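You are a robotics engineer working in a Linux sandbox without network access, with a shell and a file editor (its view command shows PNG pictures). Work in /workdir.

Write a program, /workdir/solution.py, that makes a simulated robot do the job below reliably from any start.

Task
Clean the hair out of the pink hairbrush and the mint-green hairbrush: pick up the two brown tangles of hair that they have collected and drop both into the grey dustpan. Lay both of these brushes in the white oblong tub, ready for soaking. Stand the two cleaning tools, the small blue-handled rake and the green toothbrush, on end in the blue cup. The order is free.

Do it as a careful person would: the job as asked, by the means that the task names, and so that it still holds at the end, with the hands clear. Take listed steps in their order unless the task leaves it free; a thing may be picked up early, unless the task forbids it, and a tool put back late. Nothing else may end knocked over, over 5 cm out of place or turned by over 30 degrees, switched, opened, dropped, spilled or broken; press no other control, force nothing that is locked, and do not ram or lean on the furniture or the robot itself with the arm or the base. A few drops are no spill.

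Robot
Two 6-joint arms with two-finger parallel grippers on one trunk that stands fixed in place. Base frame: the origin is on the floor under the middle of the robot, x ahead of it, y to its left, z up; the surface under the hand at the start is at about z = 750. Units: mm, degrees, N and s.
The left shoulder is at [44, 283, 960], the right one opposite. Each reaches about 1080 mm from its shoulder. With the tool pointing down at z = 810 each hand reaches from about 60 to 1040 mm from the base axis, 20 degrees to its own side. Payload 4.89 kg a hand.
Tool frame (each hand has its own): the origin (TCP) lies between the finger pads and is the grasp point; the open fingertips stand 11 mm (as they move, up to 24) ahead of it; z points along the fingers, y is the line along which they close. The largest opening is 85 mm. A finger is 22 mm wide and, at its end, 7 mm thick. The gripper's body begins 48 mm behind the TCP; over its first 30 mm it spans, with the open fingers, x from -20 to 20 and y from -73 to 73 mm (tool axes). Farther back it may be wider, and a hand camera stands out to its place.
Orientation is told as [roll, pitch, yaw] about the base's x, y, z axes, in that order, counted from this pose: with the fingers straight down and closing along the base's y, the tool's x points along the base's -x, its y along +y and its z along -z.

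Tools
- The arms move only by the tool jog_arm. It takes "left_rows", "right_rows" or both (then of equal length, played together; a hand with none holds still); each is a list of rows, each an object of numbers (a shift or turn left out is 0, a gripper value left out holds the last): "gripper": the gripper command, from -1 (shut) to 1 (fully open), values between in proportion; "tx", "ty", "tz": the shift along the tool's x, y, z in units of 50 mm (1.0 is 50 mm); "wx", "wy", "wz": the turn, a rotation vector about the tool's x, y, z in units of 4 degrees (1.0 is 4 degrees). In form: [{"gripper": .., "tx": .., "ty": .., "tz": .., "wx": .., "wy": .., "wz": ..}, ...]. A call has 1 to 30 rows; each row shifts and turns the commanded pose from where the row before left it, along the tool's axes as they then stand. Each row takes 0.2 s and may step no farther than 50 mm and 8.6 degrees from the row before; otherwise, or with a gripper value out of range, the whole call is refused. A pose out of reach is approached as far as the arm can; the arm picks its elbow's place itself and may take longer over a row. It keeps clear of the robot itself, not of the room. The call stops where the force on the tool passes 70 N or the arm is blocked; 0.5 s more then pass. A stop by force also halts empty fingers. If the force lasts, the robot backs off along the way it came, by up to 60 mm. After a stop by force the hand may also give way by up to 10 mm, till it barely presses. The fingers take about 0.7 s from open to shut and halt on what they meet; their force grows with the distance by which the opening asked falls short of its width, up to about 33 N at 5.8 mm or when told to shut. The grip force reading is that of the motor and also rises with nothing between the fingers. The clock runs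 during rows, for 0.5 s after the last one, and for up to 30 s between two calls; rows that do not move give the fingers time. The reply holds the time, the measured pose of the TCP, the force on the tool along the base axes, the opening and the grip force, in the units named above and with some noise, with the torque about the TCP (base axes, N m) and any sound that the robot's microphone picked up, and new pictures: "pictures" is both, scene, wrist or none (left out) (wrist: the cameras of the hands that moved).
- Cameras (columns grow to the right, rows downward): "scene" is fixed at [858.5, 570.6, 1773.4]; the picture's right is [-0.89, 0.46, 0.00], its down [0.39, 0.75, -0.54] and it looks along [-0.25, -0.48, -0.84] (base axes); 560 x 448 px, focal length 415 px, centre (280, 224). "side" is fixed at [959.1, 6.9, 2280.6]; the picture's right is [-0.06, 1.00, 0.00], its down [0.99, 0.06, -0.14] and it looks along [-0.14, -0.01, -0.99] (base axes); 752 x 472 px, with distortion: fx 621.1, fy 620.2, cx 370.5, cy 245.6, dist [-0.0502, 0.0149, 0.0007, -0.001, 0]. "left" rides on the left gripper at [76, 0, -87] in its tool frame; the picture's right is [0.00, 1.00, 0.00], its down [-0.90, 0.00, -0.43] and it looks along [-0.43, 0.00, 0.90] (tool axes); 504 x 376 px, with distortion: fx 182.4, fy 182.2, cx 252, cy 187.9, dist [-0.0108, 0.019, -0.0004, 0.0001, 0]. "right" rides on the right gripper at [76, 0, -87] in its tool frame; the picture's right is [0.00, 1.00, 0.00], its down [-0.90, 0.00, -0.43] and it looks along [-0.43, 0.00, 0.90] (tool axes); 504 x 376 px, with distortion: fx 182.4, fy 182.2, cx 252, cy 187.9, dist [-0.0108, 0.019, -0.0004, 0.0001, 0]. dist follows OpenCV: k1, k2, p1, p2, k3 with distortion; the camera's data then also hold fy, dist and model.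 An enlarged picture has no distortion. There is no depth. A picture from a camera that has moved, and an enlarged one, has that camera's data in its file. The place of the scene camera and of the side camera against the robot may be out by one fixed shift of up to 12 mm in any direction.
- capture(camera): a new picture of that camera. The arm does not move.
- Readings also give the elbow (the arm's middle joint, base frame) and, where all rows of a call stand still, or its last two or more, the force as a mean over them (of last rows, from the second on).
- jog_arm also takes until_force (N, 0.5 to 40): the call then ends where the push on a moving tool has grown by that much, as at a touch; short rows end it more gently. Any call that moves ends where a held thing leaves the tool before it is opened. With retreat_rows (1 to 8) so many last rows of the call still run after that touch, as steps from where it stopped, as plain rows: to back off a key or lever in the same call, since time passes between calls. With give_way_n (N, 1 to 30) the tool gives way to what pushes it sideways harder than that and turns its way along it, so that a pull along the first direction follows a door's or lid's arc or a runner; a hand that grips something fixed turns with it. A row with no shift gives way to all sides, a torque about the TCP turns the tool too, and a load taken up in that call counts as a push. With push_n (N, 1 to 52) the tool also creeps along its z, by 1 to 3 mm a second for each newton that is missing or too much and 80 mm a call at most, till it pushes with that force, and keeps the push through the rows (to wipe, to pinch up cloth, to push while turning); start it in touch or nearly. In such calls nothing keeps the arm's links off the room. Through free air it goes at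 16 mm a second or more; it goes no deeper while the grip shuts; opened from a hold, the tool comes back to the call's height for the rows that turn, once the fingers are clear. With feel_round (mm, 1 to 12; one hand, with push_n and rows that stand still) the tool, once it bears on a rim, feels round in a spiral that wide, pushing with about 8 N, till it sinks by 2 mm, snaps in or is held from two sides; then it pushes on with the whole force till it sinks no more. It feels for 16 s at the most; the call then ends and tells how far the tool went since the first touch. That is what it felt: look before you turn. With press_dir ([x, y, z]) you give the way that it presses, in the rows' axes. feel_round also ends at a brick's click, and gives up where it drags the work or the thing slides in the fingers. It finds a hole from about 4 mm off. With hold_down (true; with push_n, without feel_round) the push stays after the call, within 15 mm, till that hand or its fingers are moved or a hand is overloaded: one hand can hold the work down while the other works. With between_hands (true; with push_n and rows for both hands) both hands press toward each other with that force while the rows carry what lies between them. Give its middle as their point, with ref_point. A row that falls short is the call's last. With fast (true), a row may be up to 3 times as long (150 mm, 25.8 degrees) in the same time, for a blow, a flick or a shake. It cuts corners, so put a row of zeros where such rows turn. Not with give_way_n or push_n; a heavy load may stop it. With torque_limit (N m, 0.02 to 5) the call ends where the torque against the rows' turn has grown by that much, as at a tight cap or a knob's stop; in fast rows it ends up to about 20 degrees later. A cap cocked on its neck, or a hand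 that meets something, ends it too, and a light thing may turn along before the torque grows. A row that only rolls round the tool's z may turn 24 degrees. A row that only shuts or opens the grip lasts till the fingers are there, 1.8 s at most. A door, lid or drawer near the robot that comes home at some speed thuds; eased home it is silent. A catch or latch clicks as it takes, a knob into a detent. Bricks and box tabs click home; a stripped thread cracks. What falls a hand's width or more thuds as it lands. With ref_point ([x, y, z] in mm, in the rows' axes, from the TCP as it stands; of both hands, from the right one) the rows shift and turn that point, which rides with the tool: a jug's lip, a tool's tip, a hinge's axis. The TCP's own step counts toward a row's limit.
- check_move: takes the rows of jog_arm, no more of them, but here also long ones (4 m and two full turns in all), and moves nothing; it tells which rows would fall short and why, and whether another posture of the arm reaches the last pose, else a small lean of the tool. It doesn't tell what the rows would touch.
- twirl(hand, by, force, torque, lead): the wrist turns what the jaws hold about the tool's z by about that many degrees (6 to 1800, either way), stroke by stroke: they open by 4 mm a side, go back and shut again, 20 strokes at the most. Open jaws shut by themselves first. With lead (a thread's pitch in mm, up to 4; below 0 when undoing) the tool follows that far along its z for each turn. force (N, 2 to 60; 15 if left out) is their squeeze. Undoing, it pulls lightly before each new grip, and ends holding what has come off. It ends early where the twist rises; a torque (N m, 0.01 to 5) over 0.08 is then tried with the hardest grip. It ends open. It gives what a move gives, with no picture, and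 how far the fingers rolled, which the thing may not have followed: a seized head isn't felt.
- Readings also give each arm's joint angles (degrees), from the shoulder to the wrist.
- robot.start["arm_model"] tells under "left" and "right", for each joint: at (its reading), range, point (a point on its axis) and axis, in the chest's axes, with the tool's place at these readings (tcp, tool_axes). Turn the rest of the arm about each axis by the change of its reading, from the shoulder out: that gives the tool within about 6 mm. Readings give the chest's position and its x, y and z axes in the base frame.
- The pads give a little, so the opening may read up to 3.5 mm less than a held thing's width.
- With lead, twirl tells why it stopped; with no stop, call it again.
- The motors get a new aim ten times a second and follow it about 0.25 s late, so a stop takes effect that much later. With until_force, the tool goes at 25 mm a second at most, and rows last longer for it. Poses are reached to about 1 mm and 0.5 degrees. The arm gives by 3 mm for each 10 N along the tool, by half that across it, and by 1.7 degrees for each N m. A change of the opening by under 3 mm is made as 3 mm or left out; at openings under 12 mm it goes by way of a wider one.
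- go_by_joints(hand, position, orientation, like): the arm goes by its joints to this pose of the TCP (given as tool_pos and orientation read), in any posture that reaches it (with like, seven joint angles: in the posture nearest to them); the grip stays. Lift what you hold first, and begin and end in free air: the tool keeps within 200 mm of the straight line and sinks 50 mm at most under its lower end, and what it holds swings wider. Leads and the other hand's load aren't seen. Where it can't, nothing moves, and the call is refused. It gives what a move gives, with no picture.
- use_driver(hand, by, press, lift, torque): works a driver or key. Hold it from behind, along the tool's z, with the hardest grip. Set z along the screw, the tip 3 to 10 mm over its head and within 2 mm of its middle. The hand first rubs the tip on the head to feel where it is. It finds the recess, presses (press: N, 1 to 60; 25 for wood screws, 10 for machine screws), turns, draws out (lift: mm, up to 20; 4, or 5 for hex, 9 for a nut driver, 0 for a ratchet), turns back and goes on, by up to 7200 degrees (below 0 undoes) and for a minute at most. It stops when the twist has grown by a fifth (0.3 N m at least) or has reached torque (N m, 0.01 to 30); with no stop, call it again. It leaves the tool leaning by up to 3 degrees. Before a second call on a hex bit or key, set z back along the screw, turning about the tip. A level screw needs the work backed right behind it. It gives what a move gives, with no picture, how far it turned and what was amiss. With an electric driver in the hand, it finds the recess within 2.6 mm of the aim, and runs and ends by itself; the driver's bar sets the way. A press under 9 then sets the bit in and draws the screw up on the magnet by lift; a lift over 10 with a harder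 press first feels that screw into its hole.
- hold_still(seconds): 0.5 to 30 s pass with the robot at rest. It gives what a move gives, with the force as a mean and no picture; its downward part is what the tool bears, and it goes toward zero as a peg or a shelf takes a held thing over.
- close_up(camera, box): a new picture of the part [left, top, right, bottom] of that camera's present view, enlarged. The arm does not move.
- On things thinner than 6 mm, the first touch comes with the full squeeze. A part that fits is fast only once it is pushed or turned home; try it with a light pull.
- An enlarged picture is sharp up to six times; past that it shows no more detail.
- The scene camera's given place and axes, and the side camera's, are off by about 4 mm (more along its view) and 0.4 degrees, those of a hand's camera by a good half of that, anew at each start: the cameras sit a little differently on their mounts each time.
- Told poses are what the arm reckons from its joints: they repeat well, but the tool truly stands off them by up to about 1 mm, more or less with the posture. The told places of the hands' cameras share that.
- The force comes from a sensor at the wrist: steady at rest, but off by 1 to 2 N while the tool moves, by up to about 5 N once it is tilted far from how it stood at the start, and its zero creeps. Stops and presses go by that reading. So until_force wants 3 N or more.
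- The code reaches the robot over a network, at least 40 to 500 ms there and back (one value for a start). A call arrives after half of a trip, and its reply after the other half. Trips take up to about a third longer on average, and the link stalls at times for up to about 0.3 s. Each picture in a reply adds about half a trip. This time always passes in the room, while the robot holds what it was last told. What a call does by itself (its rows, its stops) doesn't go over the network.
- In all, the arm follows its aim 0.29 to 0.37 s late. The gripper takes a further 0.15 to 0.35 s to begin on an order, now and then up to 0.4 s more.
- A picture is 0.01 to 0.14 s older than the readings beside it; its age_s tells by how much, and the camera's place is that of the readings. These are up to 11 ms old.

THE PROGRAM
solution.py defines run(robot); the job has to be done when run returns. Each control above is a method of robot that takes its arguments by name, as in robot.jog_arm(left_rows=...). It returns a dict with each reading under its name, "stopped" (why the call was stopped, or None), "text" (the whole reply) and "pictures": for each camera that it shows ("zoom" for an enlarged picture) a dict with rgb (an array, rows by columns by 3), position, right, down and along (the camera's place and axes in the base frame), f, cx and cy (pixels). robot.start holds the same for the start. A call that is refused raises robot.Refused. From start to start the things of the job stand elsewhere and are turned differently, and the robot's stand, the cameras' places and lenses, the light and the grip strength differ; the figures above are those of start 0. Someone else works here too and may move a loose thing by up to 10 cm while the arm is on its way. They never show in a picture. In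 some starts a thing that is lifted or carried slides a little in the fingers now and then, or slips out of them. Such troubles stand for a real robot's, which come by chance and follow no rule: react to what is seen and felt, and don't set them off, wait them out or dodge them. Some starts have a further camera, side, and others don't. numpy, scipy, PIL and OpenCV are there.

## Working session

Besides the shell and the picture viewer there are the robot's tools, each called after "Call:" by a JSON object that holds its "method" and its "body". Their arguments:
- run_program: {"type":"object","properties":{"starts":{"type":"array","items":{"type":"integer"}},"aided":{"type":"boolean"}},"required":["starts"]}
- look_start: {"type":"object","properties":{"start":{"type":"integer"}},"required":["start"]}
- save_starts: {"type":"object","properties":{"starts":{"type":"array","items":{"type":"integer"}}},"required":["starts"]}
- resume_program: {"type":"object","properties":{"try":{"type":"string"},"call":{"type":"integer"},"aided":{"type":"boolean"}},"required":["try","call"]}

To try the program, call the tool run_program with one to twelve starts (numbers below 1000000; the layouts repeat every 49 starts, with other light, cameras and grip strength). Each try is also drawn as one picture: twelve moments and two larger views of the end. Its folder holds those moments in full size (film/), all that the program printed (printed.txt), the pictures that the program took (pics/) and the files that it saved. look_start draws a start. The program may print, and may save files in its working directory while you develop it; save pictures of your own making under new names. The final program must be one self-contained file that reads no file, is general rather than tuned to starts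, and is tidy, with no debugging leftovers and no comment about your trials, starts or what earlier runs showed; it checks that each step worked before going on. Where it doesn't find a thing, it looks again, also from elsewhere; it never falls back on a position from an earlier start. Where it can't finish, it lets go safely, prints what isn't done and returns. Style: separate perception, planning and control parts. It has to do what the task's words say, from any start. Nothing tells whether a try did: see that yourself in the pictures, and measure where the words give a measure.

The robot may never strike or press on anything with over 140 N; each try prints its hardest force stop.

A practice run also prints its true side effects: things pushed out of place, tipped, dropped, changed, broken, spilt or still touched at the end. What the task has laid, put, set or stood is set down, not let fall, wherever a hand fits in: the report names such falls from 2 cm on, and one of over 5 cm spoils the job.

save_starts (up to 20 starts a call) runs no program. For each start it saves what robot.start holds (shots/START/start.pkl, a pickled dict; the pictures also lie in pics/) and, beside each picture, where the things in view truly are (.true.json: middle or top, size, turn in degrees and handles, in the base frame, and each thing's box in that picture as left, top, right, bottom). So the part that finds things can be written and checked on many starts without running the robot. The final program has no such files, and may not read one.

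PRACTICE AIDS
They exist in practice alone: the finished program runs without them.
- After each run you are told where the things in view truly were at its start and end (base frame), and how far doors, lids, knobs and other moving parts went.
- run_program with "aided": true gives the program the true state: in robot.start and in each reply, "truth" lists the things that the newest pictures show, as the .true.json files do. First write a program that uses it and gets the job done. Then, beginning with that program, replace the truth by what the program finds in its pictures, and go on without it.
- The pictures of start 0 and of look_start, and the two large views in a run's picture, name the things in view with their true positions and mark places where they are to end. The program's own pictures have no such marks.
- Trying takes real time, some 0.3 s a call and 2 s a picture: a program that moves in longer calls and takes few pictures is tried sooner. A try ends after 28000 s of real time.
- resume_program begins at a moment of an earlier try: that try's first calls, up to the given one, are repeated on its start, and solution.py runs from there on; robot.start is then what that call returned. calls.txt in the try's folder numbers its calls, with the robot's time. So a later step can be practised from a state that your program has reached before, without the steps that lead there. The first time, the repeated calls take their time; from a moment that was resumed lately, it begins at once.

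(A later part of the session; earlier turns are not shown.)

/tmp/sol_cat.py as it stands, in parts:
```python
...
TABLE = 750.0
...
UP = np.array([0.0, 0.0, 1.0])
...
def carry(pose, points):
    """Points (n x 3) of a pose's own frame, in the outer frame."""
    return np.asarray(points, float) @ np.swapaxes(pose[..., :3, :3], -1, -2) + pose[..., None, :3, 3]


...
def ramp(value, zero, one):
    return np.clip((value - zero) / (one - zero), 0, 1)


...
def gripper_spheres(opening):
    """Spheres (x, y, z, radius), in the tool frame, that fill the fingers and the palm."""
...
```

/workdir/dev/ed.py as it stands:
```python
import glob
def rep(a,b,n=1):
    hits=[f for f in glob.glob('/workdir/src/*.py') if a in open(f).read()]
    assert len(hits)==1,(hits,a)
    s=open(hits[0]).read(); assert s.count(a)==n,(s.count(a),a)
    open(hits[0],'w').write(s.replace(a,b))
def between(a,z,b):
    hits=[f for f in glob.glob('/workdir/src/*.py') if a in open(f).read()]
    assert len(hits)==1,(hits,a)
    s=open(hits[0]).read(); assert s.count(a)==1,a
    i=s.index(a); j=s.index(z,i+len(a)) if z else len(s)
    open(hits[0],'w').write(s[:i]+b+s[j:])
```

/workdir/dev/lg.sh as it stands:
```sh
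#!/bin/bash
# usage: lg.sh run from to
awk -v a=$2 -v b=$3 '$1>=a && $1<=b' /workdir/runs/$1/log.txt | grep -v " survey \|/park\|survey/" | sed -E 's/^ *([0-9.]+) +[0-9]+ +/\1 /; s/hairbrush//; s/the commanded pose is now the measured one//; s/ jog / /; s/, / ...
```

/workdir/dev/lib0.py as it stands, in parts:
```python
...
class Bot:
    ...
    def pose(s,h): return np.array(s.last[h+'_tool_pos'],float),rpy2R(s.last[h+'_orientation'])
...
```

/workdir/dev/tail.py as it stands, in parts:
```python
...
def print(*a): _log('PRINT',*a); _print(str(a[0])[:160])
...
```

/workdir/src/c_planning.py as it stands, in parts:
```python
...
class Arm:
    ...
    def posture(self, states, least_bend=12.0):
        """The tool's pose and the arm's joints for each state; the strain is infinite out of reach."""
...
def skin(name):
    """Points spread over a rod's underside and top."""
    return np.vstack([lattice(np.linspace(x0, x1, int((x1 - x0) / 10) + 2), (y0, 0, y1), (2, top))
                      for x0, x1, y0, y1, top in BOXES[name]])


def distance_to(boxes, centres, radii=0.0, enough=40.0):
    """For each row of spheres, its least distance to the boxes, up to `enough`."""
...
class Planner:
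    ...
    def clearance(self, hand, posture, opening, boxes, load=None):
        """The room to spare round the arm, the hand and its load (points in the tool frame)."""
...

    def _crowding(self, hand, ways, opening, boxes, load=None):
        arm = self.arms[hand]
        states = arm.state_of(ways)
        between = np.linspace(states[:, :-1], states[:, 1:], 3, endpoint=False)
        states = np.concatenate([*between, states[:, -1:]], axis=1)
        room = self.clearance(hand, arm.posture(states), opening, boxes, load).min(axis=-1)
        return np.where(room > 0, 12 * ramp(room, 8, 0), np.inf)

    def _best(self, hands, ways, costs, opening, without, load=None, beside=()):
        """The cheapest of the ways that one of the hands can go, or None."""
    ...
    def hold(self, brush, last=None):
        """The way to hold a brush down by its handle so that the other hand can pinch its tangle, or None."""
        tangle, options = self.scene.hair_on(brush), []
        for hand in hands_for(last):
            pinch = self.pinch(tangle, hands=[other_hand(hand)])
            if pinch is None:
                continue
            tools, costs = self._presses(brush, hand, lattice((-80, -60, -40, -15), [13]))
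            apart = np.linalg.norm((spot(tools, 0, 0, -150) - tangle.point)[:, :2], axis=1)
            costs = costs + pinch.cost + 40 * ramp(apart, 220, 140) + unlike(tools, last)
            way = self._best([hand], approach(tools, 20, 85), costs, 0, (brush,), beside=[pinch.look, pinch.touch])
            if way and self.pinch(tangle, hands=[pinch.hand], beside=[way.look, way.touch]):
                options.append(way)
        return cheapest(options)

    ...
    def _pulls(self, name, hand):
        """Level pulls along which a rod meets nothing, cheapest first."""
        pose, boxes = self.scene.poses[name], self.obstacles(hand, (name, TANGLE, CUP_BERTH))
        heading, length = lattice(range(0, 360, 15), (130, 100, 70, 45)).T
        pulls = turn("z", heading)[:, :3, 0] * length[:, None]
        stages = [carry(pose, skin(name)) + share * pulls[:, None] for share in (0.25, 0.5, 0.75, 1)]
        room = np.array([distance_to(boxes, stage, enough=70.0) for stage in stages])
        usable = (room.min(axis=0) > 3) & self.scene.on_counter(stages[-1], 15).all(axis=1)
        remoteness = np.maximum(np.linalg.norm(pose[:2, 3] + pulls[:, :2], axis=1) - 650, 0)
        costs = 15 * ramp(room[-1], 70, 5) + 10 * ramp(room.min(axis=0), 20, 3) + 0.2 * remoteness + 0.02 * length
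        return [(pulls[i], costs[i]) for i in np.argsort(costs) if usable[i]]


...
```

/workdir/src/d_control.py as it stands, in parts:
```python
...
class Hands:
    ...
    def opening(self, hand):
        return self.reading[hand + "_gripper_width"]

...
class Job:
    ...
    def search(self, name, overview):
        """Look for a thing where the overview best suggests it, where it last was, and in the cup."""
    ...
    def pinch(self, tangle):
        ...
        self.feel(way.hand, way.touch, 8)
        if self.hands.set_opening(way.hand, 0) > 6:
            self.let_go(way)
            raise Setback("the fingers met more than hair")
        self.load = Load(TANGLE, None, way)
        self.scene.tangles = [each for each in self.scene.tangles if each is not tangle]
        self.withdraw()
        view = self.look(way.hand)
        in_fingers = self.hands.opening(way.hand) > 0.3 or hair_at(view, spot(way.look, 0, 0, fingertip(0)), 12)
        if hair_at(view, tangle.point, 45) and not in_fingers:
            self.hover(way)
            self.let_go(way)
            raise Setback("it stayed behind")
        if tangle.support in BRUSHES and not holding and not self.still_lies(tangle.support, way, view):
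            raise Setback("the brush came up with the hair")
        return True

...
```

View /workdir/runs/023_start167/film.png

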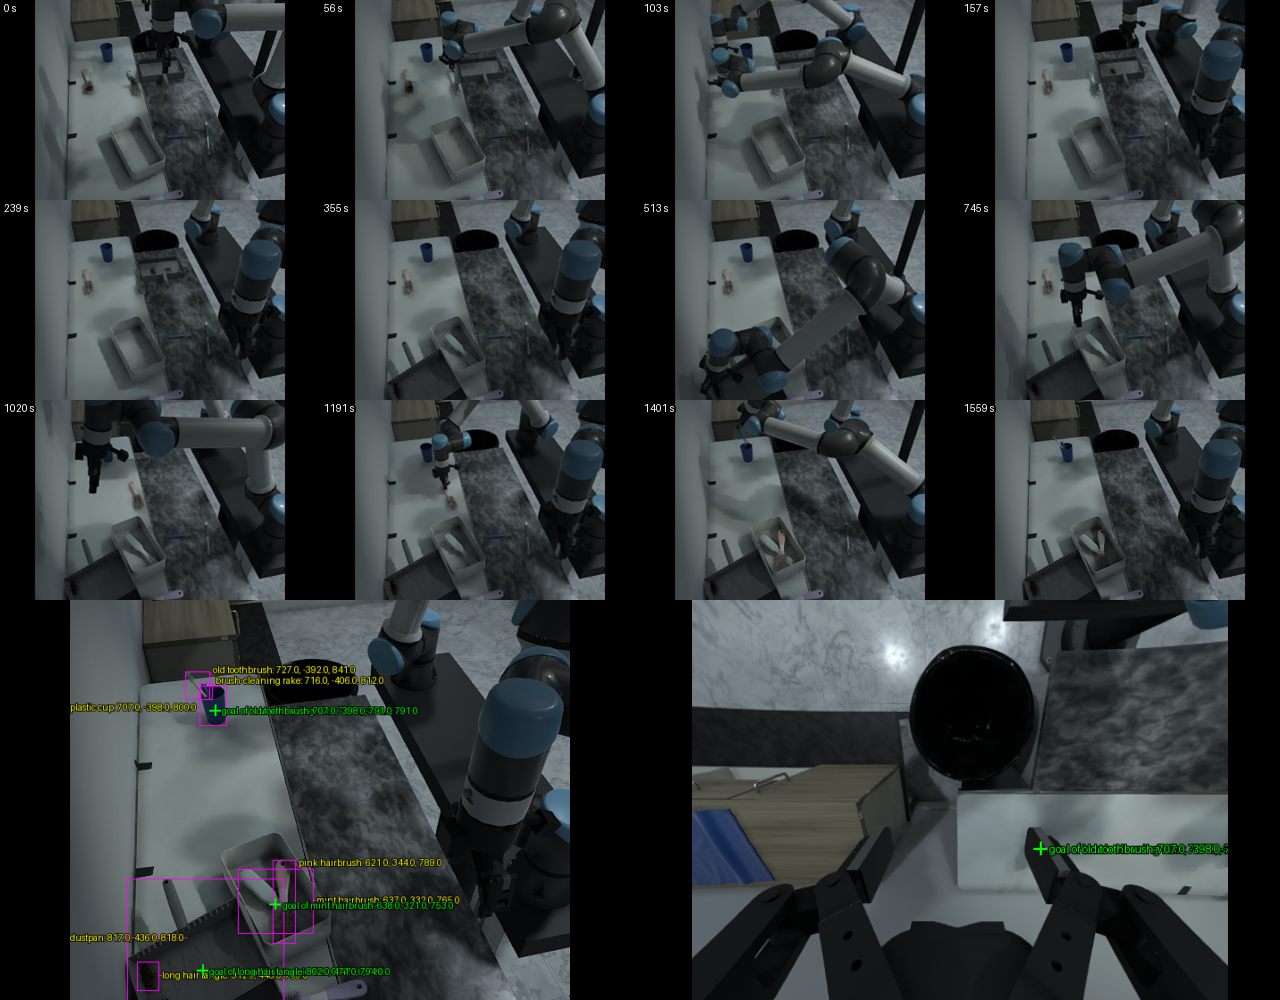

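```bash
cd /workdir; dev/lg.sh 023_start156 9 215 150 | grep -v "close_up\|capture" | head -90; cat dev/t_pinch.py
```

```text
9.7 locate tub [755. 318. 750.] -1 score 1.05 err 0.3 0.4 0.0
9.7 locate dustpan [578. -11. 750.] -90 score 0.94 err -1.2 -2.3 -0.2
9.7 locate cup [ 823. -312.  750.] 1 score 0.92 err -1.3 0.6 -0.0
9.7 locate mint  [1022.  114.  750.] 60 score 0.71 err -1.4 0.5 0.1
9.7 locate pink  [ 839. -160.  750.] 30 score 0.93 err -0.6 1.2 0.0
9.7 locate rake [520. 318. 750.] -91 score 0.84 err 0.3 -0.7 0.9
9.7 locate toothbrush [443. 266. 750.] 89 score 0.92 err -0.5 1.2 -0.6
9.7 tangles [([915 -113 780] 'pink ') ([1038 140 794] 'mint hairbrush')] true [[919 -112 781] [1044 138 794]]
26.8 #10 l 14 press_on [715.7 -197.8 880.3] [-35 0 88] w 85.2 F [-1.2 -0.2 -0.6] 
30.6 locate pink  [ 841. -160.  750.] 31 score 0.94 err 1.6 -0.1 0.7
30.6 #12 l 5 press_on/hover [753.3 -200.9 804.1] [-35 0 88] w 0.0 F [-1.3 0.1 -0.4] 
33.7 #14 l 5 press_on/feel [765.0 -201.0 785.6] [-35 0 88] w 0.0 F [-1.3 -0.2 -0.6] 
36.6 #15 l 3 press_on [764.8 -201.0 785.1] [-35 0 88] w 0.0 F [-3.3 1.6 7.4] 
38.1 #16 r 18 pinch [913.4 -129.2 893.9] [0 -20 76] w 85.2 F [0.1 0.6 0.3] 
43.0 #18 r 3 pinch/hover [916.3 -122.4 840.2] [0 -20 76] w 54.0 F [0.1 0.2 0.5] 
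45.0 #20 r 9 pinch/feel [916.1 -122.1 799.2] [0 -20 76] w 54.0 F [-0.2 1.1 0.1] 
48.3 #21 r 1 pinch [917.8 -122.2 803.9] [0 -20 76] w 3.9 F [1.1 0.2 8.0] 
54.2 #22 r 7 pinch/withdraw [912.1 -133.9 889.0] [0 -20 76] w 3.9 F [-0.3 0.7 0.8] 
56.6 TRUTH round hair tangle ([915.0 -124.0 875.0] None None)
56.6 TRUTH pink  ([843.0 -166.0 764.0] 28.0 0)
56.6 #24 l 8 stop_holding [720.1 -198.2 876.6] [-35 0 88] w 0.0 F [-1.0 -0.5 -0.2] 
64.9 #26 r 9 drop_in_dustpan [532.6 -58.1 937.7] [0 0 30] w 3.9 F [0.0 0.4 -0.8] 
67.7 TRUTH round hair tangle ([537.0 -55.0 921.0] None None)
67.7 locate dustpan [579. -11. 750.] -90 score 1.04 err -1.3 -0.7 0.2
67.7 #28 r 4 drop_in_dustpan/hover [533.8 -55.7 868.0] [0 0 30] w 3.9 F [0.0 0.3 0.1] 
70.9 TRUTH round hair tangle ([538.0 -53.0 851.0] None None)
70.9 #30 r 15 drop_in_dustpan/feel [534.2 -56.1 797.5] [0 0 30] w 3.9 F [0.5 -0.2 0.1] 
76.2 #31 r 1 drop_in_dustpan [534.3 -56.1 797.5] [0 0 30] w 54.0 F [0.4 -0.2 0.2] 
78.5 #32 r 10 drop_in_dustpan/withdraw [535.0 -56.0 937.4] [0 0 30] w 54.0 F [-0.2 -0.1 0.0] 
81.4 TRUTH round hair tangle ([522.0 -57.0 759.0] None None)
81.4 tangles [([521 -58 760] 'dustpan')] true [[522 -57 759] [1044 138 794]]
81.4 #34 r 13 press_on [920.8 10.2 873.8] [45 0 -61] w 85.2 F [-0.3 0.4 2.1] 
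85.6 locate mint  [1022.  116.  750.] 62 score 0.76 err 0.2 1.4 1.8
85.6 #36 r 5 press_on/hover [962.0 32.5 798.2] [45 0 -61] w 0.0 F [0.0 0.8 0.9] 
88.7 #38 r 5 press_on/feel [973.3 39.6 784.5] [45 0 -61] w 0.0 F [0.7 0.8 1.2] 
91.6 #39 r 3 press_on [973.4 39.5 782.9] [45 0 -61] w 0.0 F [-0.6 0.5 4.2] 
93.1 #40 l 19 pinch [1010.8 149.3 898.4] [-12 20 122] w 85.2 F [-1.0 -0.1 -0.1] 
98.1 #42 r 8 stop_holding [924.0 11.6 870.2] [44 0 -61] w 0.0 F [0.1 0.6 0.9] 
101.1 PRINT hair tangle: there is no way to pinch it
114.4 locate tub [755. 319. 750.] 179 score 1.09 err 0.2 0.8 0.1
114.4 locate dustpan [578. -11. 750.] -90 score 0.98 err -1.5 -1.6 0.0
114.4 locate cup [ 822. -312.  750.] 1 score 0.94 err -1.8 0.8 -0.0
114.4 locate mint  [1021.  113.  750.] 60 score 0.72 err -1.8 1.5 0.2
114.4 locate pink  [ 841. -166.  750.] 27 score 1.00 err -1.6 -0.2 -0.5
114.4 locate rake [520. 318. 750.] -91 score 0.84 err -0.2 -0.8 0.9
114.4 locate toothbrush [443. 266. 750.] 89 score 0.91 err -0.7 1.3 -0.7
114.4 tangles [([520 -57 760] 'dustpan') ([1037 140 794] 'mint ')] true [[522 -57 759] [1043 138 794]]
137.3 tangles [([1040 139 794] 'mint ')] true [[522 -57 759] [1043 138 794]]
137.3 #61 l 2 draw_nearer/press_on [966.0 78.9 889.1] [0 -30 -18] w 85.2 F [-0.7 -0.2 -0.7] 
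139.7 locate mint  [1024.  115.  750.] 60 score 0.72 err 1.1 -0.7 -0.3
139.7 #63 l 5 draw_nearer/press_on/hover [996.6 72.4 809.9] [0 -30 -17] w 0.0 F [-0.8 -0.3 -0.2] 
142.9 #65 l 5 draw_nearer/press_on/feel [996.3 72.7 789.3] [0 -30 -17] w 0.0 F [-0.8 0.2 1.5] 
145.8 #66 l 3 draw_nearer/press_on [996.3 72.7 789.2] [0 -30 -17] w 0.0 F [-1.6 0.4 6.1] 
147.4 #67 l 17 draw_nearer/press_on [871.1 39.8 789.4] [0 -30 -18] w 0.0 F [2.0 0.8 6.1] 
151.8 #68 l 8 draw_nearer/withdraw [842.8 47.2 885.2] [0 -30 -17] w 0.0 F [-0.3 -0.5 -0.9] 
154.4 #69 l 1 draw_nearer [843.0 47.4 885.9] [0 -30 -18] w 85.2 F [-0.4 0.0 -0.8] 
156.6 TRUTH long hair tangle ([918.0 105.0 794.0] None None)
156.6 TRUTH mint  ([897.0 81.0 764.0] 60.0 0)
156.6 locate mint  [899.  81. 750.] 59 score 0.73 err 0.8 -2.1 -0.7
164.7 #72 r 18 press_on [832.6 -44.0 876.9] [40 0 -24] w 85.2 F [-0.1 0.6 0.4] 
169.3 locate mint  [898.  83. 750.] 61 score 0.78 err 2.0 -0.3 0.5
169.3 #74 r 5 press_on/hover [850.2 -7.4 802.2] [40 0 -24] w 0.0 F [-0.2 0.3 0.5] 
172.2 #76 r 5 press_on/feel [854.3 2.8 784.8] [40 0 -24] w 0.0 F [-0.7 0.1 0.7] 
175.2 #77 r 3 press_on [854.2 3.5 784.1] [40 0 -24] w 0.0 F [-2.1 0.1 7.7] 
176.8 #78 l 17 pinch [909.4 115.0 907.5] [-6 0 46] w 85.2 F [0.3 0.0 -0.7] 
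181.2 #80 l 4 pinch/hover [911.2 104.5 853.1] [-6 0 46] w 54.3 F [0.2 -0.3 -0.3] 
183.4 #82 l 9 pinch/feel [913.7 101.5 812.6] [-6 0 46] w 54.3 F [-0.2 0.2 0.0] 
186.6 #83 l 1 pinch [914.6 101.7 812.7] [-6 0 46] w 0.3 F [0.0 0.3 -0.1] 
188.5 #84 l 7 pinch/withdraw [908.1 107.2 907.5] [-6 0 46] w 0.3 F [-0.4 -0.4 -0.7] 
190.8 TRUTH long hair tangle ([915.0 111.0 888.0] None None)
190.8 #86 l 3 pinch/hover [911.2 105.3 853.2] [-6 0 46] w 0.3 F [0.0 0.0 -0.6] 
192.8 #87 l 1 pinch [910.8 105.3 853.0] [-6 0 46] w 54.3 F [0.1 -0.6 -0.3] 
194.6 PRINT hair tangle: it stayed behind
194.6 #88 l 4 let_go_safely/withdraw [908.4 107.5 906.4] [-6 0 46] w 54.3 F [-0.1 -0.2 -0.8] 
196.3 #89 r 8 let_go_safely/stop_holding [834.4 -43.9 874.3] [40 0 -24] w 0.0 F [-0.6 0.8 0.8] 
201.8 TRUTH long hair tangle ([880.0 139.0 755.0] None None)
210.6 locate tub [755. 318. 750.] 179 score 1.09 err 0.0 -0.5 -0.2
210.6 locate dustpan [578. -11. 750.] -90 score 0.94 err -1.4 -2.1 0.0
210.6 locate cup [ 822. -313.  750.] -4 score 0.93 err -1.7 0.0 0.0
210.6 locate mint  [897.  80. 750.] 59 score 0.79 err -1.1 -0.4 -0.8
210.6 locate pink  [ 840. -165.  750.] 28 score 0.98 err -1.3 0.9 0.3
210.6 locate rake [520. 318. 750.] -91 score 0.84 err -0.0 -0.6 0.5
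210.6 locate toothbrush [443. 267. 750.] 89 score 0.90 err 0.2 1.2 -0.5
210.6 tangles [([881 140 756] None) ([519 -59 760] 'dustpan')] true [[522 -57 759] [880 139 755]]
from common import *
import re
from scipy.spatial.transform import Rotation as R
m=src('a')
rows=[]
for r in sorted(glob.glob('../runs/01[2-9]_*')+glob.glob('../runs/0[2-9]*')):
    if not os.path.exists(r+'/shots.pkl'): continue
    S={p['call']:p for p in pickle.load(open(r+'/shots.pkl','rb'))}
    for l in open(r+'/log.txt'):
        g=re.search(r'#(\d+) jog (\w) 1 pinch (\[.*?\]) (\[.*?\]) w (\S+) F (\[.*?\])',l)
        if not g or float(g[5])>45: continue
        c=int(g[1]);T=m.shift(eval(g[3]));T[:3,:3]=R.from_euler('xyz',eval(g[4]),degrees=True).as_matrix();T=T@m.DOWN
        b=S[max(k for k in S if k<c)];a=S[min(k for k in S if k>c)]
        ts=[t for t in b['truth'] or [] if 'tangle' in t['name']]
        if not ts: continue
        t=min(ts,key=lambda t:np.linalg.norm(t['centre']-T[:3,3]))
        q=m.spot(m.inverse(T),t['centre'])-(0,0,m.fingertip(0))
        t2=[x for x in a['truth'] if x['name']==t['name']]
        q2=(m.spot(m.inverse(a['tool']),t2[0]['centre'])-(0,0,m.fingertip(0))).round() if t2 else None
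        br=[x for x in b['truth'] if x['name']==('pink' if 'round' in t['name'] else 'mint')+' hairbrush']
        rel=m.turn('z',-br[0]['yaw'])@T if br else T
        rows.append((t['name'][:5],t['centre'][2]>770,round(q[2],1),r[8:],q[:2].round().tolist(),'w',g[5],'F',eval(g[6])[2],'after',q2,'jaw',round(np.degrees(np.arcsin(abs(rel[0,1])))),'pitch',round(np.degrees(np.arcsin(T[2,0]))),'roll',round(np.degrees(np.arcsin(T[2,1])))))
for x in sorted(rows,key=lambda x:x[:3]): print(*x)
```

```bash
cd /workdir; for s in 152 175 157 149 151 153 154 156 158 159; do echo "== $s"; awk '/SABOTAGE|no free path/{p=1} p' runs/023_start$s/log.txt | grep -E "SABO|PRINT|TRUTH|propped|pick_up \[" | head -7 | cut -c1-150; done
```

```text
== 152
 143.8  520 SABOTAGE
 148.1  527 PRINT mint hairbrush: it is not in the fingers
 151.0  532       TRUTH mint hairbrush ([569.0, 342.0, 806.0], -89.0, 22)
 183.0  609       propped mint hairbrush [570. 348. 796.] -89 pitch 22 score 0.76 err -5.8 1.3 -0.1
 206.3  644 #91 jog l 1 pick_up [570.8, 346.6, 823.1] [0, 22, -89] w 21.7 F [-1.7, 0.0, -0.6] 
 215.7  661       TRUTH mint hairbrush ([463.0, 302.0, 946.0], 86.0, 20)
 219.0  671       TRUTH mint hairbrush ([544.0, 294.0, 863.0], 86.0, 20)
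== 175
 235.6  755 PRINT rake: no free path
 282.8  858       propped rake [335. 289. 749.] -52 pitch 0 score 0.99 err 1.1 0.8 -0.2
 303.6  890 #130 jog l 1 pick_up [326.4, 297.3, 776.7] [0, -20, 128] w 17.8 F [1.6, 0.6, 3.2] 
 312.1  905       TRUTH brush-cleaning rake ([646.0, 161.0, 853.0], -179.0, 0)
 314.8  912       TRUTH brush-cleaning rake ([662.0, 159.0, 800.0], -179.0, 4)
 324.0  930       TRUTH brush-cleaning rake ([663.0, 160.0, 757.0], -179.0, 0)
 334.2  954 #147 jog l 1 pick_up [715.0, 160.0, 776.8] [0, 28, 1] w 17.8 F [1.9, 2.1, 0.7] 
== 157
 275.3  900 PRINT toothbrush: no free path
 320.8 1017       propped toothbrush [412. 207. 750.] -52 pitch -2 score 0.98 err -1.2 1.9 -0.4
 340.0 1046 #154 jog r 1 pick_up [420.9, 193.8, 774.7] [0, 0, 128] w 14.3 F [0.0, -0.8, 3.1] 
 347.3 1058       TRUTH old toothbrush ([699.0, -201.0, 855.0], 30.0, 2)
 349.2 1064       TRUTH old toothbrush ([699.0, -200.0, 801.0], 30.0, 2)
 358.1 1082       TRUTH old toothbrush ([701.0, -203.0, 758.0], 30.0, 11)
 366.4 1100 #170 jog r 1 pick_up [714.2, -195.1, 776.9] [0, 28, 29] w 10.8 F [-0.1, -0.8, 3.2] 
== 149
 213.1  729 SABOTAGE
 217.4  737 PRINT rake: it is not in the fingers
 221.3  745       TRUTH brush-cleaning rake ([419.0, -279.0, 760.0], -81.0, 0)
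 251.6  835       propped rake [ 420. -279.  754.] -81 pitch -1 score 0.95 err -0.1 0.7 -0.4
 277.6  897       TRUTH round hair tangle ([477.0, -401.0, 759.0], None, None)
 277.6  897       TRUTH long hair tangle ([517.0, -295.0, 760.0], None, None)
 277.6  897       TRUTH brush-cleaning rake ([502.0, -329.0, 761.0], -78.0, 1)
== 151
 289.6  871 SABOTAGE
 293.9  878 PRINT toothbrush: it is not in the fingers
 299.1  888       TRUTH old toothbrush ([416.0, 12.0, 785.0], -177.0, 15)
 328.8  975       propped toothbrush [417.  12. 776.] 3 pitch -17 score 0.95 err 0.9 -0.3 0.1
 328.8  975 PRINT toothbrush: there is no way to take it
 371.5 1076       propped toothbrush [416.  10. 779.] 4 pitch -15 score 0.86 err 0.1 -1.7 1.1
 371.5 1077 PRINT toothbrush: there is no way to take it
== 153
 168.9  729 SABOTAGE
 172.7  736 PRINT mint hairbrush: it is not in the fingers
 175.9  744       TRUTH mint hairbrush ([552.0, -60.0, 793.0], -65.0, 162)
 213.3  850       propped mint hairbrush [552. -59. 795.] -65 pitch 18 score 1.04 err -0.9 0.8 -0.4
 235.9  888 #103 jog l 1 pick_up [525.1, -3.0, 842.6] [0, 19, -66] w 34.8 F [-0.3, 0.7, -1.1] 
 242.5  900       TRUTH mint hairbrush ([705.0, 345.0, 932.0], 0.0, 164)
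 245.3  907       TRUTH mint hairbrush ([707.0, 425.0, 849.0], 0.0, 164)
== 154
== 156
 352.2 1089 SABOTAGE
 356.5 1096 PRINT rake: it is not in the fingers
 360.0 1103       TRUTH brush-cleaning rake ([881.0, -297.0, 757.0], 140.0, 0)
 391.4 1188       propped rake [ 881. -298.  752.] 142 pitch -7 score 0.79 err -0.2 0.9 1.6
 412.6 1228 #191 jog r 1 pick_up [915.8, -325.1, 774.0] [0, 0, 140] w 18.0 F [0.2, 0.6, 1.7] 
 419.4 1238       TRUTH brush-cleaning rake ([861.0, -81.0, 850.0], 90.0, 5)
 422.0 1243       TRUTH brush-cleaning rake ([861.0, -77.0, 797.0], 90.0, 2)
== 158
 214.1  730 SABOTAGE
 218.4  737 PRINT pink hairbrush: it is not in the fingers
 221.7  745       TRUTH pink hairbrush ([449.0, -65.0, 766.0], 157.0, 13)
 258.7  850       propped pink hairbrush [449. -66. 750.] 155 pitch 4 score 1.01 err -0.7 0.5 -1.6
 283.6  894 #109 jog l 1 pick_up [456.9, -69.0, 778.5] [0, 0, 156] w 21.6 F [-0.6, 1.0, 3.1] 
 292.7  910       TRUTH pink hairbrush ([621.0, 138.0, 950.0], -66.0, 8)
 296.3  918       TRUTH pink hairbrush ([695.0, 173.0, 868.0], -66.0, 7)
== 159
 151.2  550 SABOTAGE
 155.0  557 PRINT mint hairbrush: it is not in the fingers
 157.2  562       TRUTH mint hairbrush ([796.0, 593.0, 761.0], -11.0, 170)
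 194.5  665       propped mint hairbrush [796. 591. 762.] -12 pitch -5 score 0.99 err 0.3 -1.9 -1.1
 225.8  725       TRUTH mint hairbrush ([684.0, 529.0, 761.0], -11.0, 170)
 236.0  746 #102 jog l 1 pick_up [672.9, 530.1, 785.7] [0, -5, -10] w 22.1 F [0.4, 0.6, 0.2] 
 241.4  754       TRUTH mint hairbrush ([790.0, 470.0, 936.0], 7.0, 153)
```

```bash
cd /workdir/dev; sed -i "s#glob.glob('../runs/01\[2-9\]_\*')#glob.glob('../runs/019_*')#" t_pinch.py; python3 t_pinch.py > /tmp/pinch.txt; wc -l /tmp/pinch.txt; grep "^round True" /tmp/pinch.txt | sed 's/round True//; s/\.0//g; s/_start/ /' | awk '{p=$(NF-2); if (p>=10||p<=-10) print}' | cut -c1-110; echo; grep -E " w 0\.[0-5] " /tmp/pinch.txt | cut -c1-130; ls ../runs/023_start151/film
```

```text
125 /tmp/pinch.txt
 -4 022 103 [-0, -1] w 0.7 F 1.5 after [ 3. -0. -6.] jaw 17 pitch 20 roll -11
 -3.6 023 152 [-1, -1] w 0.7 F 3.7 after [ 1. -1. -8.] jaw 31 pitch 20 roll -11
 -3.3 022 77 [-1, 1] w 1.4 F 3.7 after [  1.   1. -11.] jaw 10 pitch 20 roll -11
 -3.1 023 167 [1, 3] w 16.3 F 2.4 after [ 55.  83. 444.] jaw 2 pitch 20 roll 0
 -2.8 022 111 [-2, -1] w 1.2 F 3.1 after [ -0.  -1. -10.] jaw 2 pitch 15 roll 0
 -2.6 019 13 [-2, -3] w 0.7 F 0.4 after [  0.  -0. -14.] jaw 1 pitch 15 roll 0
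 -2.4 022 69 [-1, 2] w 4.3 F 3.9 after [ 1.  0. -9.] jaw 12 pitch 15 roll 0
 -2.2 023 175 [-4, -1] w 2.1 F 5.8 after [  0.  -0. -12.] jaw 11 pitch 20 roll -11
 -2 019 29 [-3, -1] w 1.3 F 0.9 after [-1.  0. -6.] jaw 1 pitch 15 roll 0
 -1.9 020 66 [1, 1] w 1.6 F 0.6 after [ -0.  -2. -10.] jaw 75 pitch -20 roll 0
 -1.8 022 99 [4, -1] w 1.6 F 5.1 after [-1.  0. -9.] jaw 46 pitch -10 roll 0
 -1.6 019 1 [1, 1] w 1.3 F 3 after [-3.  0. -7.] jaw 47 pitch -10 roll 0
 -1.6 019 25 [0, 2] w 0.8 F 1.7 after [ 3.  0. -4.] jaw 2 pitch 20 roll 0
 -1.5 019 19 [-2, 1] w 1.2 F 2.4 after [-0.  0. -8.] jaw 14 pitch 20 roll 0
 -1.5 023 158 [2, 1] w 1.2 F 5.5 after [-0.  0. -6.] jaw 44 pitch -20 roll 6
 -1.4 021 81 [-0, -0] w 1.4 F 3.2 after [-4.  0. -5.] jaw 14 pitch -15 roll 0
 -1.2 019 15 [1, -3] w 0.8 F 2.1 after [-3. -0. -7.] jaw 32 pitch -20 roll 0
 -0.9 021 69 [-1, 4] w 0.7 F 2 after [3. 0. 1.] jaw 14 pitch 20 roll 0
 -0.3 022 106 [2, 2] w 1.6 F 6.7 after [-4.  1. -9.] jaw 15 pitch -20 roll 0
 -0.3 022 113 [-2, 1] w 1.1 F 6.9 after [ -2.  -1. -11.] jaw 4 pitch 20 roll 11
 0 019 8 [-0, -1] w 1.3 F 2.1 after [-4. -0. -2.] jaw 14 pitch -20 roll 0
 0 021 70 [3, 3] w 0.7 F 0.4 after [4. 1. 1.] jaw 2 pitch 20 roll 0
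 0.1 021 77 [-2, 2] w 0 F 2.2 after [-6. -9. 11.] jaw 10 pitch 20 roll -11
 0.3 019 5 [-1, 0] w 0 F 0.9 after [-3. -5. 11.] jaw 18 pitch 20 roll -11
 0.4 020 67 [1, -0] w 0.8 F 1.9 after [ 3. -0.  2.] jaw 13 pitch 20 roll -6
 0.7 021 82 [2, -1] w 0 F 0.7 after [ -7. -24. 132.] jaw 61 pitch 20 roll -11
 0.8 023 156 [-2, 1] w 3.9 F 8 after [-5. -0. -8.] jaw 46 pitch -20 roll 0
 1.5 020 58 [-2, 1] w 1.1 F 4.3 after [-7. -1. -3.] jaw 46 pitch -20 roll 0

long  False -3.7 023_start156 [2.0, -2.0] w 0.3 F 2.1 after [11. -4. -4.] jaw 90 pitch 0 roll 0
long  True -12.2 020_start51 [4.0, -2.0] w 0.5 F -0.3 after [  9.  -0. -12.] jaw 4 pitch -5 roll 0
long  True -12.0 023_start149 [5.0, -3.0] w 0.4 F 1.9 after [  7.  -1. -10.] jaw 1 pitch -5 roll 0
long  True -11.1 023_start152 [0.0, 1.0] w 0.3 F -0.1 after [ -4.  -0. -10.] jaw 1 pitch 5 roll 0
long  True -9.3 019_start15 [0.0, 1.0] w 0.4 F -0.5 after [  3.  -1. -11.] jaw 48 pitch -20 roll -6
long  True -5.9 021_start73 [6.0, -1.0] w 0.0 F -1.6 after [13. -4. -3.] jaw 5 pitch 20 roll -11
long  True -5.6 023_start156 [-5.0, 2.0] w 0.3 F -0.1 after [-8. -0. -5.] jaw 14 pitch 0 roll -6
round True 0.1 021_start77 [-2.0, 2.0] w 0.0 F 2.2 after [-6. -9. 11.] jaw 10 pitch 20 roll -11
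round True 0.3 019_start5 [-1.0, 0.0] w 0.0 F 0.9 after [-3. -5. 11.] jaw 18 pitch 20 roll -11
round True 0.7 021_start82 [2.0, -1.0] w 0.0 F 0.7 after [ -7. -24. 132.] jaw 61 pitch 20 roll -11
00_0s.png
01_41s.png
02_69s.png
03_89s.png
04_118s.png
05_154s.png
06_201s.png
07_257s.png
08_322s.png
09_385s.png
10_485s.png
11_615s.png
```

```bash
cd /workdir/dev; grep -n "190.8" ../runs/023_start156/log.txt | head -2 | cut -c1-100; grep "328.8" ../runs/023_start151/log.txt | head -2 | cut -c1-100
```

```text
118: 190.8  659 #85 capture left pinch shot 32
119: 190.8  659       TRUTH long hair tangle ([915.0, 111.0, 888.0], None, None)
 328.8  962 #163 capture right survey/search shot 59
 328.8  964 #164 close_up right survey/search shot 60
```

```bash
cd /workdir/dev; python3 sh.py 3 023_start156:32 023_start151:56,60; cat sh.py | head -20
```

```text
#!/usr/bin/env python3
# sh.py cols run:i,j,k ...
import sys;sys.path.insert(0,'/workdir/dev')
from common import *
ims=[]
for a in sys.argv[2:]:
    r,ix=a.split(':');S=pickle.load(open(f'/workdir/runs/{r}/shots.pkl','rb'))
    for i in ix.split(','):
        im=np.ascontiguousarray(S[int(i)]['rgb']).astype(np.float32); im=np.clip(255*(im/np.percentile(im,99.5))**0.75,0,255).astype(np.uint8)
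        cv2.putText(im,f'{r} {i}',(4,14),0,0.5,(255,255,0),1); ims.append(im)
if os.path.exists('/workdir/viz/s.png'): os.remove('/workdir/viz/s.png')
sheet(ims,int(sys.argv[1]),'/workdir/viz/s.png',min(1,1600/(504*int(sys.argv[1]))))
```

View /workdir/viz/s.png

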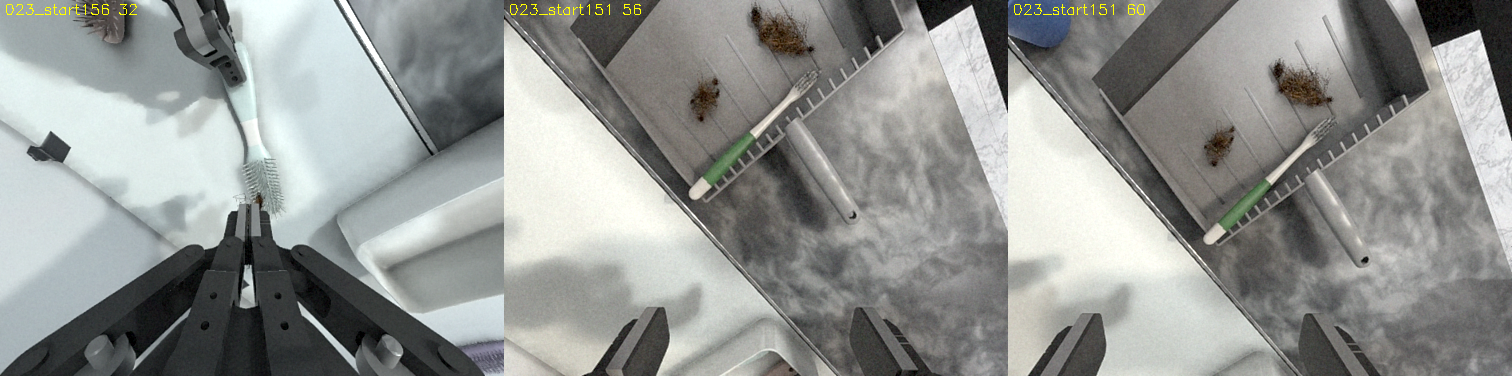

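```bash
cd /workdir/dev; export OMP_NUM_THREADS=1; (python3 t_plan.py h $(seq 0 17) > /tmp/pa.txt &  python3 t_plan.py h $(seq 18 34) > /tmp/pb.txt; wait); cat /tmp/pa.txt /tmp/pb.txt > /tmp/h_before.txt
python3 - <<'E'
from ed import *
rep('40 * ramp(apart, 220, 140)','70 * ramp(apart, 275, 135)')
E
(python3 t_plan.py h $(seq 0 17) > /tmp/pa.txt &  python3 t_plan.py h $(seq 18 34) > /tmp/pb.txt; wait); cat /tmp/pa.txt /tmp/pb.txt > /tmp/h_after.txt; paste -d'>' <(sed -E 's/ c[0-9]+//g; s/ [0-9]+s$//; s/(pink|mint) +[0-9]+ +-?[0-9]+//g; s/hold/h/g' /tmp/h_before.txt) <(sed -E 's/ c[0-9]+//g; s/ [0-9]+s$//; s/(pink|mint) +[0-9]+ +-?[0-9]+//g; s/hold/h/g' /tmp/h_after.txt)
```

```text
0  r t0 h l t30 |  r t10 h l t45>0  r t0 h l t40 |  r t5 h l t55
1  None DRAG r t20 |  l t15 h r t50>1  None DRAG r t20 |  l t15 h r t55
2  r t0 h l t25 |  l t5 h r t40>2  r t0 h l t40 |  l t5 h r t40
3  None DRAG r t35 |  None DRAG l t25>3  None DRAG r t35 |  None DRAG l t25
4  r t0 h l t20 |  l t5 h r t40>4  r t0 h l t35 |  l t0 h r t45
5  l t23 h r t20 |  r t5 h l t40>5  l t23 h r t35 |  r t0 h l t45
6  r t0 h l t35 |  l t12 h None>6  r t0 h l t35 |  l t12 h None
7  r t0 h l t30 |  r t20 h l t40>7  r t0 h l t40 |  r t20 h l t40
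8  None DRAG r t20 |  None DRAG l t30>8  None DRAG r t20 |  None DRAG l t30
9  r t15 h l t35 |  None DRAG l t30>9  r t10 h l t45 |  None DRAG l t30
10  r t0 h l t20 |  r t20 h l t40>10  r t0 h l t30 |  r t20 h l t50
11  r t23 h None |  r t0 h l t40>11  r t23 h None |  r t0 h l t50
12  l t0 h r t30 |  l t10 h r t40>12  l t0 h r t30 |  l t10 h r t40
13  l t15 h r t20 |  l t20 h None>13  l t15 h r t20 |  l t20 h None
14  r t20 h None |  r t23 h l t40>14  r t20 h None |  r t23 h l t45
15  l t21 h r t45 |  l t20 h r t40>15  l t21 h r t45 |  l t20 h r t45
16  r t0 h l t25 |  r t0 h l t40>16  r t0 h l t40 |  r t0 h l t40
17  l t20 h r t30 |  r t0 h l t45>17  l t20 h r t40 |  r t0 h l t50
18  l t21 h r t30 |  l t0 h r t50>18  l t21 h r t30 |  l t0 h r t50
19  l t21 h r t30 |  l t0 h r t55>19  l t21 h r t30 |  l t0 h r t55
20  l t15 h r t20 |  l t5 h r t40>20  l t15 h r t40 |  l t0 h r t45
21  l t15 h r t20 |  l t0 h r t40>21  l t15 h r t35 |  l t0 h r t40
22  r t0 h l t20 |  r t15 h l t45>22  r t0 h l t35 |  r t15 h l t45
23  l t0 h r t30 |  l t5 h None>23  l t0 h r t30 |  l t5 h None
24  r t5 h l t20 |  r t23 h l t45>24  r t0 h l t35 |  r t23 h l t55
25  r t6 h None |  l t20 h None>25  r t6 h None |  l t20 h None
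26  r t20 h None |  r t20 h l t40>26  r t20 h None |  r t20 h l t40
27  r t20 h None |  l t10 h r t40>27  r t20 h None |  l t10 h r t40
28  l t21 h r t30 |  l t10 h r t40>28  l t21 h r t45 |  l t10 h r t40
29  l t10 h r t25 |  l t23 h r t40>29  l t10 h r t25 |  l t23 h r t40
30  r t0 h l t30 |  r t0 h l t45>30  r t0 h l t40 |  r t0 h l t45
31  r t0 h l t20 |  None DRAG r t30>31  r t0 h l t40 |  None DRAG r t30
32  r t15 h l t45 |  l t10 h None>32  r t15 h l t45 |  l t10 h None
33  None DRAG r t30 |  r t5 h l t40>33  None DRAG r t30 |  r t5 h l t40
34  r t5 h l t20 |  l t15 h None>34  r t5 h l t35 |  l t15 h None
```

```bash
cd /workdir/dev; export OMP_NUM_THREADS=1
python3 - <<'E'
from ed import *
rep('70 * ramp(apart, 275, 135)','40 * ramp(apart, 220, 140)')
rep('''    def _crowding(self, hand, ways, opening, boxes, load=None):
''','''    def _crowding(self, hand, ways, opening, boxes, load=None):
        """A cost for how near each way comes to the boxes, the fingers' shutting at its end included."""
''')
rep('''        room = self.clearance(hand, arm.posture(states), opening, boxes, load).min(axis=-1)
''','''        room = self.clearance(hand, arm.posture(states), opening, boxes, load).min(axis=-1)
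        fingers = np.vstack([gripper_spheres(width) for width in np.arange(opening, -1, -14)])
        room = np.minimum(room, distance_to(boxes, carry(ways[:, -1], fingers[:, :3]), fingers[:, 3] + 3))
''')
rep('self.hands.opening(way.hand) > 0.3 or','self.hands.opening(way.hand) > 0.15 or')
rep('''        stages = [carry(pose, skin(name)) + share * pulls[:, None] for share in (0.25, 0.5, 0.75, 1)]
''','''        is_propped = pose[2, 3] > TABLE + 8
        points = carry(pose, skin(name)) + 12 * is_propped * UP
        stages = [points + share * pulls[:, None] for share in np.linspace(0.125, 1, 8)]
''')
import re,glob,numpy as np
W=[]
for f in glob.glob('../runs/02*/log.txt'):
    b=None
    for l in open(f):
        g=re.search(r'jog \w \d+ (pick_up\S*) .* w (\S+) F (\[.*?\])',l)
        if not g: continue
        if g[1].endswith('hover'): b=eval(g[3])[2]
        if g[1]=='pick_up/withdraw' and float(g[2])>2: W.append((round(b-eval(g[3])[2],1),float(g[2])))
W=np.array(sorted(W)); print(len(W),W[:5],W[-10:],W[:,0].std()); print(sorted(set(W[:,1].round())))
E
(python3 t_plan.py hr $(seq 0 17) > /tmp/pa.txt &  python3 t_plan.py hr $(seq 18 34) > /tmp/pb.txt; wait); cat /tmp/pa.txt /tmp/pb.txt > /tmp/hr_after.txt
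diff <(paste -d'|' <(sed -E 's/ c[0-9]+//g; s/ [0-9]+s$/ /' /tmp/h_before.txt) <(sed -E 's/ c[0-9]+//g; s/ [0-9]+s$//; s/^[0-9]+//' /tmp/plan_after.txt)) <(sed -E 's/ c[0-9]+//g; s/ [0-9]+s$//' /tmp/hr_after.txt)
```

```text
260 [[-0.7 10.8]
 [-0.5 10.8]
 [-0.2 10.8]
 [-0.2 18.1]
 [-0.1 13.9]] [[ 1.5 21.6]
 [ 1.5 22.3]
 [ 1.6 21.9]
 [ 1.8 17.9]
 [ 1.8 21.6]
 [ 1.8 22.1]
 [ 2.1 10.7]
 [ 2.1 21.1]
 [ 2.4 22.2]
 [ 3.8 36.7]] 0.45363423996501745
[np.float64(9.0), np.float64(10.0), np.float64(11.0), np.float64(14.0), np.float64(15.0), np.float64(18.0), np.float64(19.0), np.float64(20.0), np.float64(21.0), np.float64(22.0), np.float64(23.0), np.float64(24.0), np.float64(27.0), np.float64(35.0), np.float64(37.0)]
```

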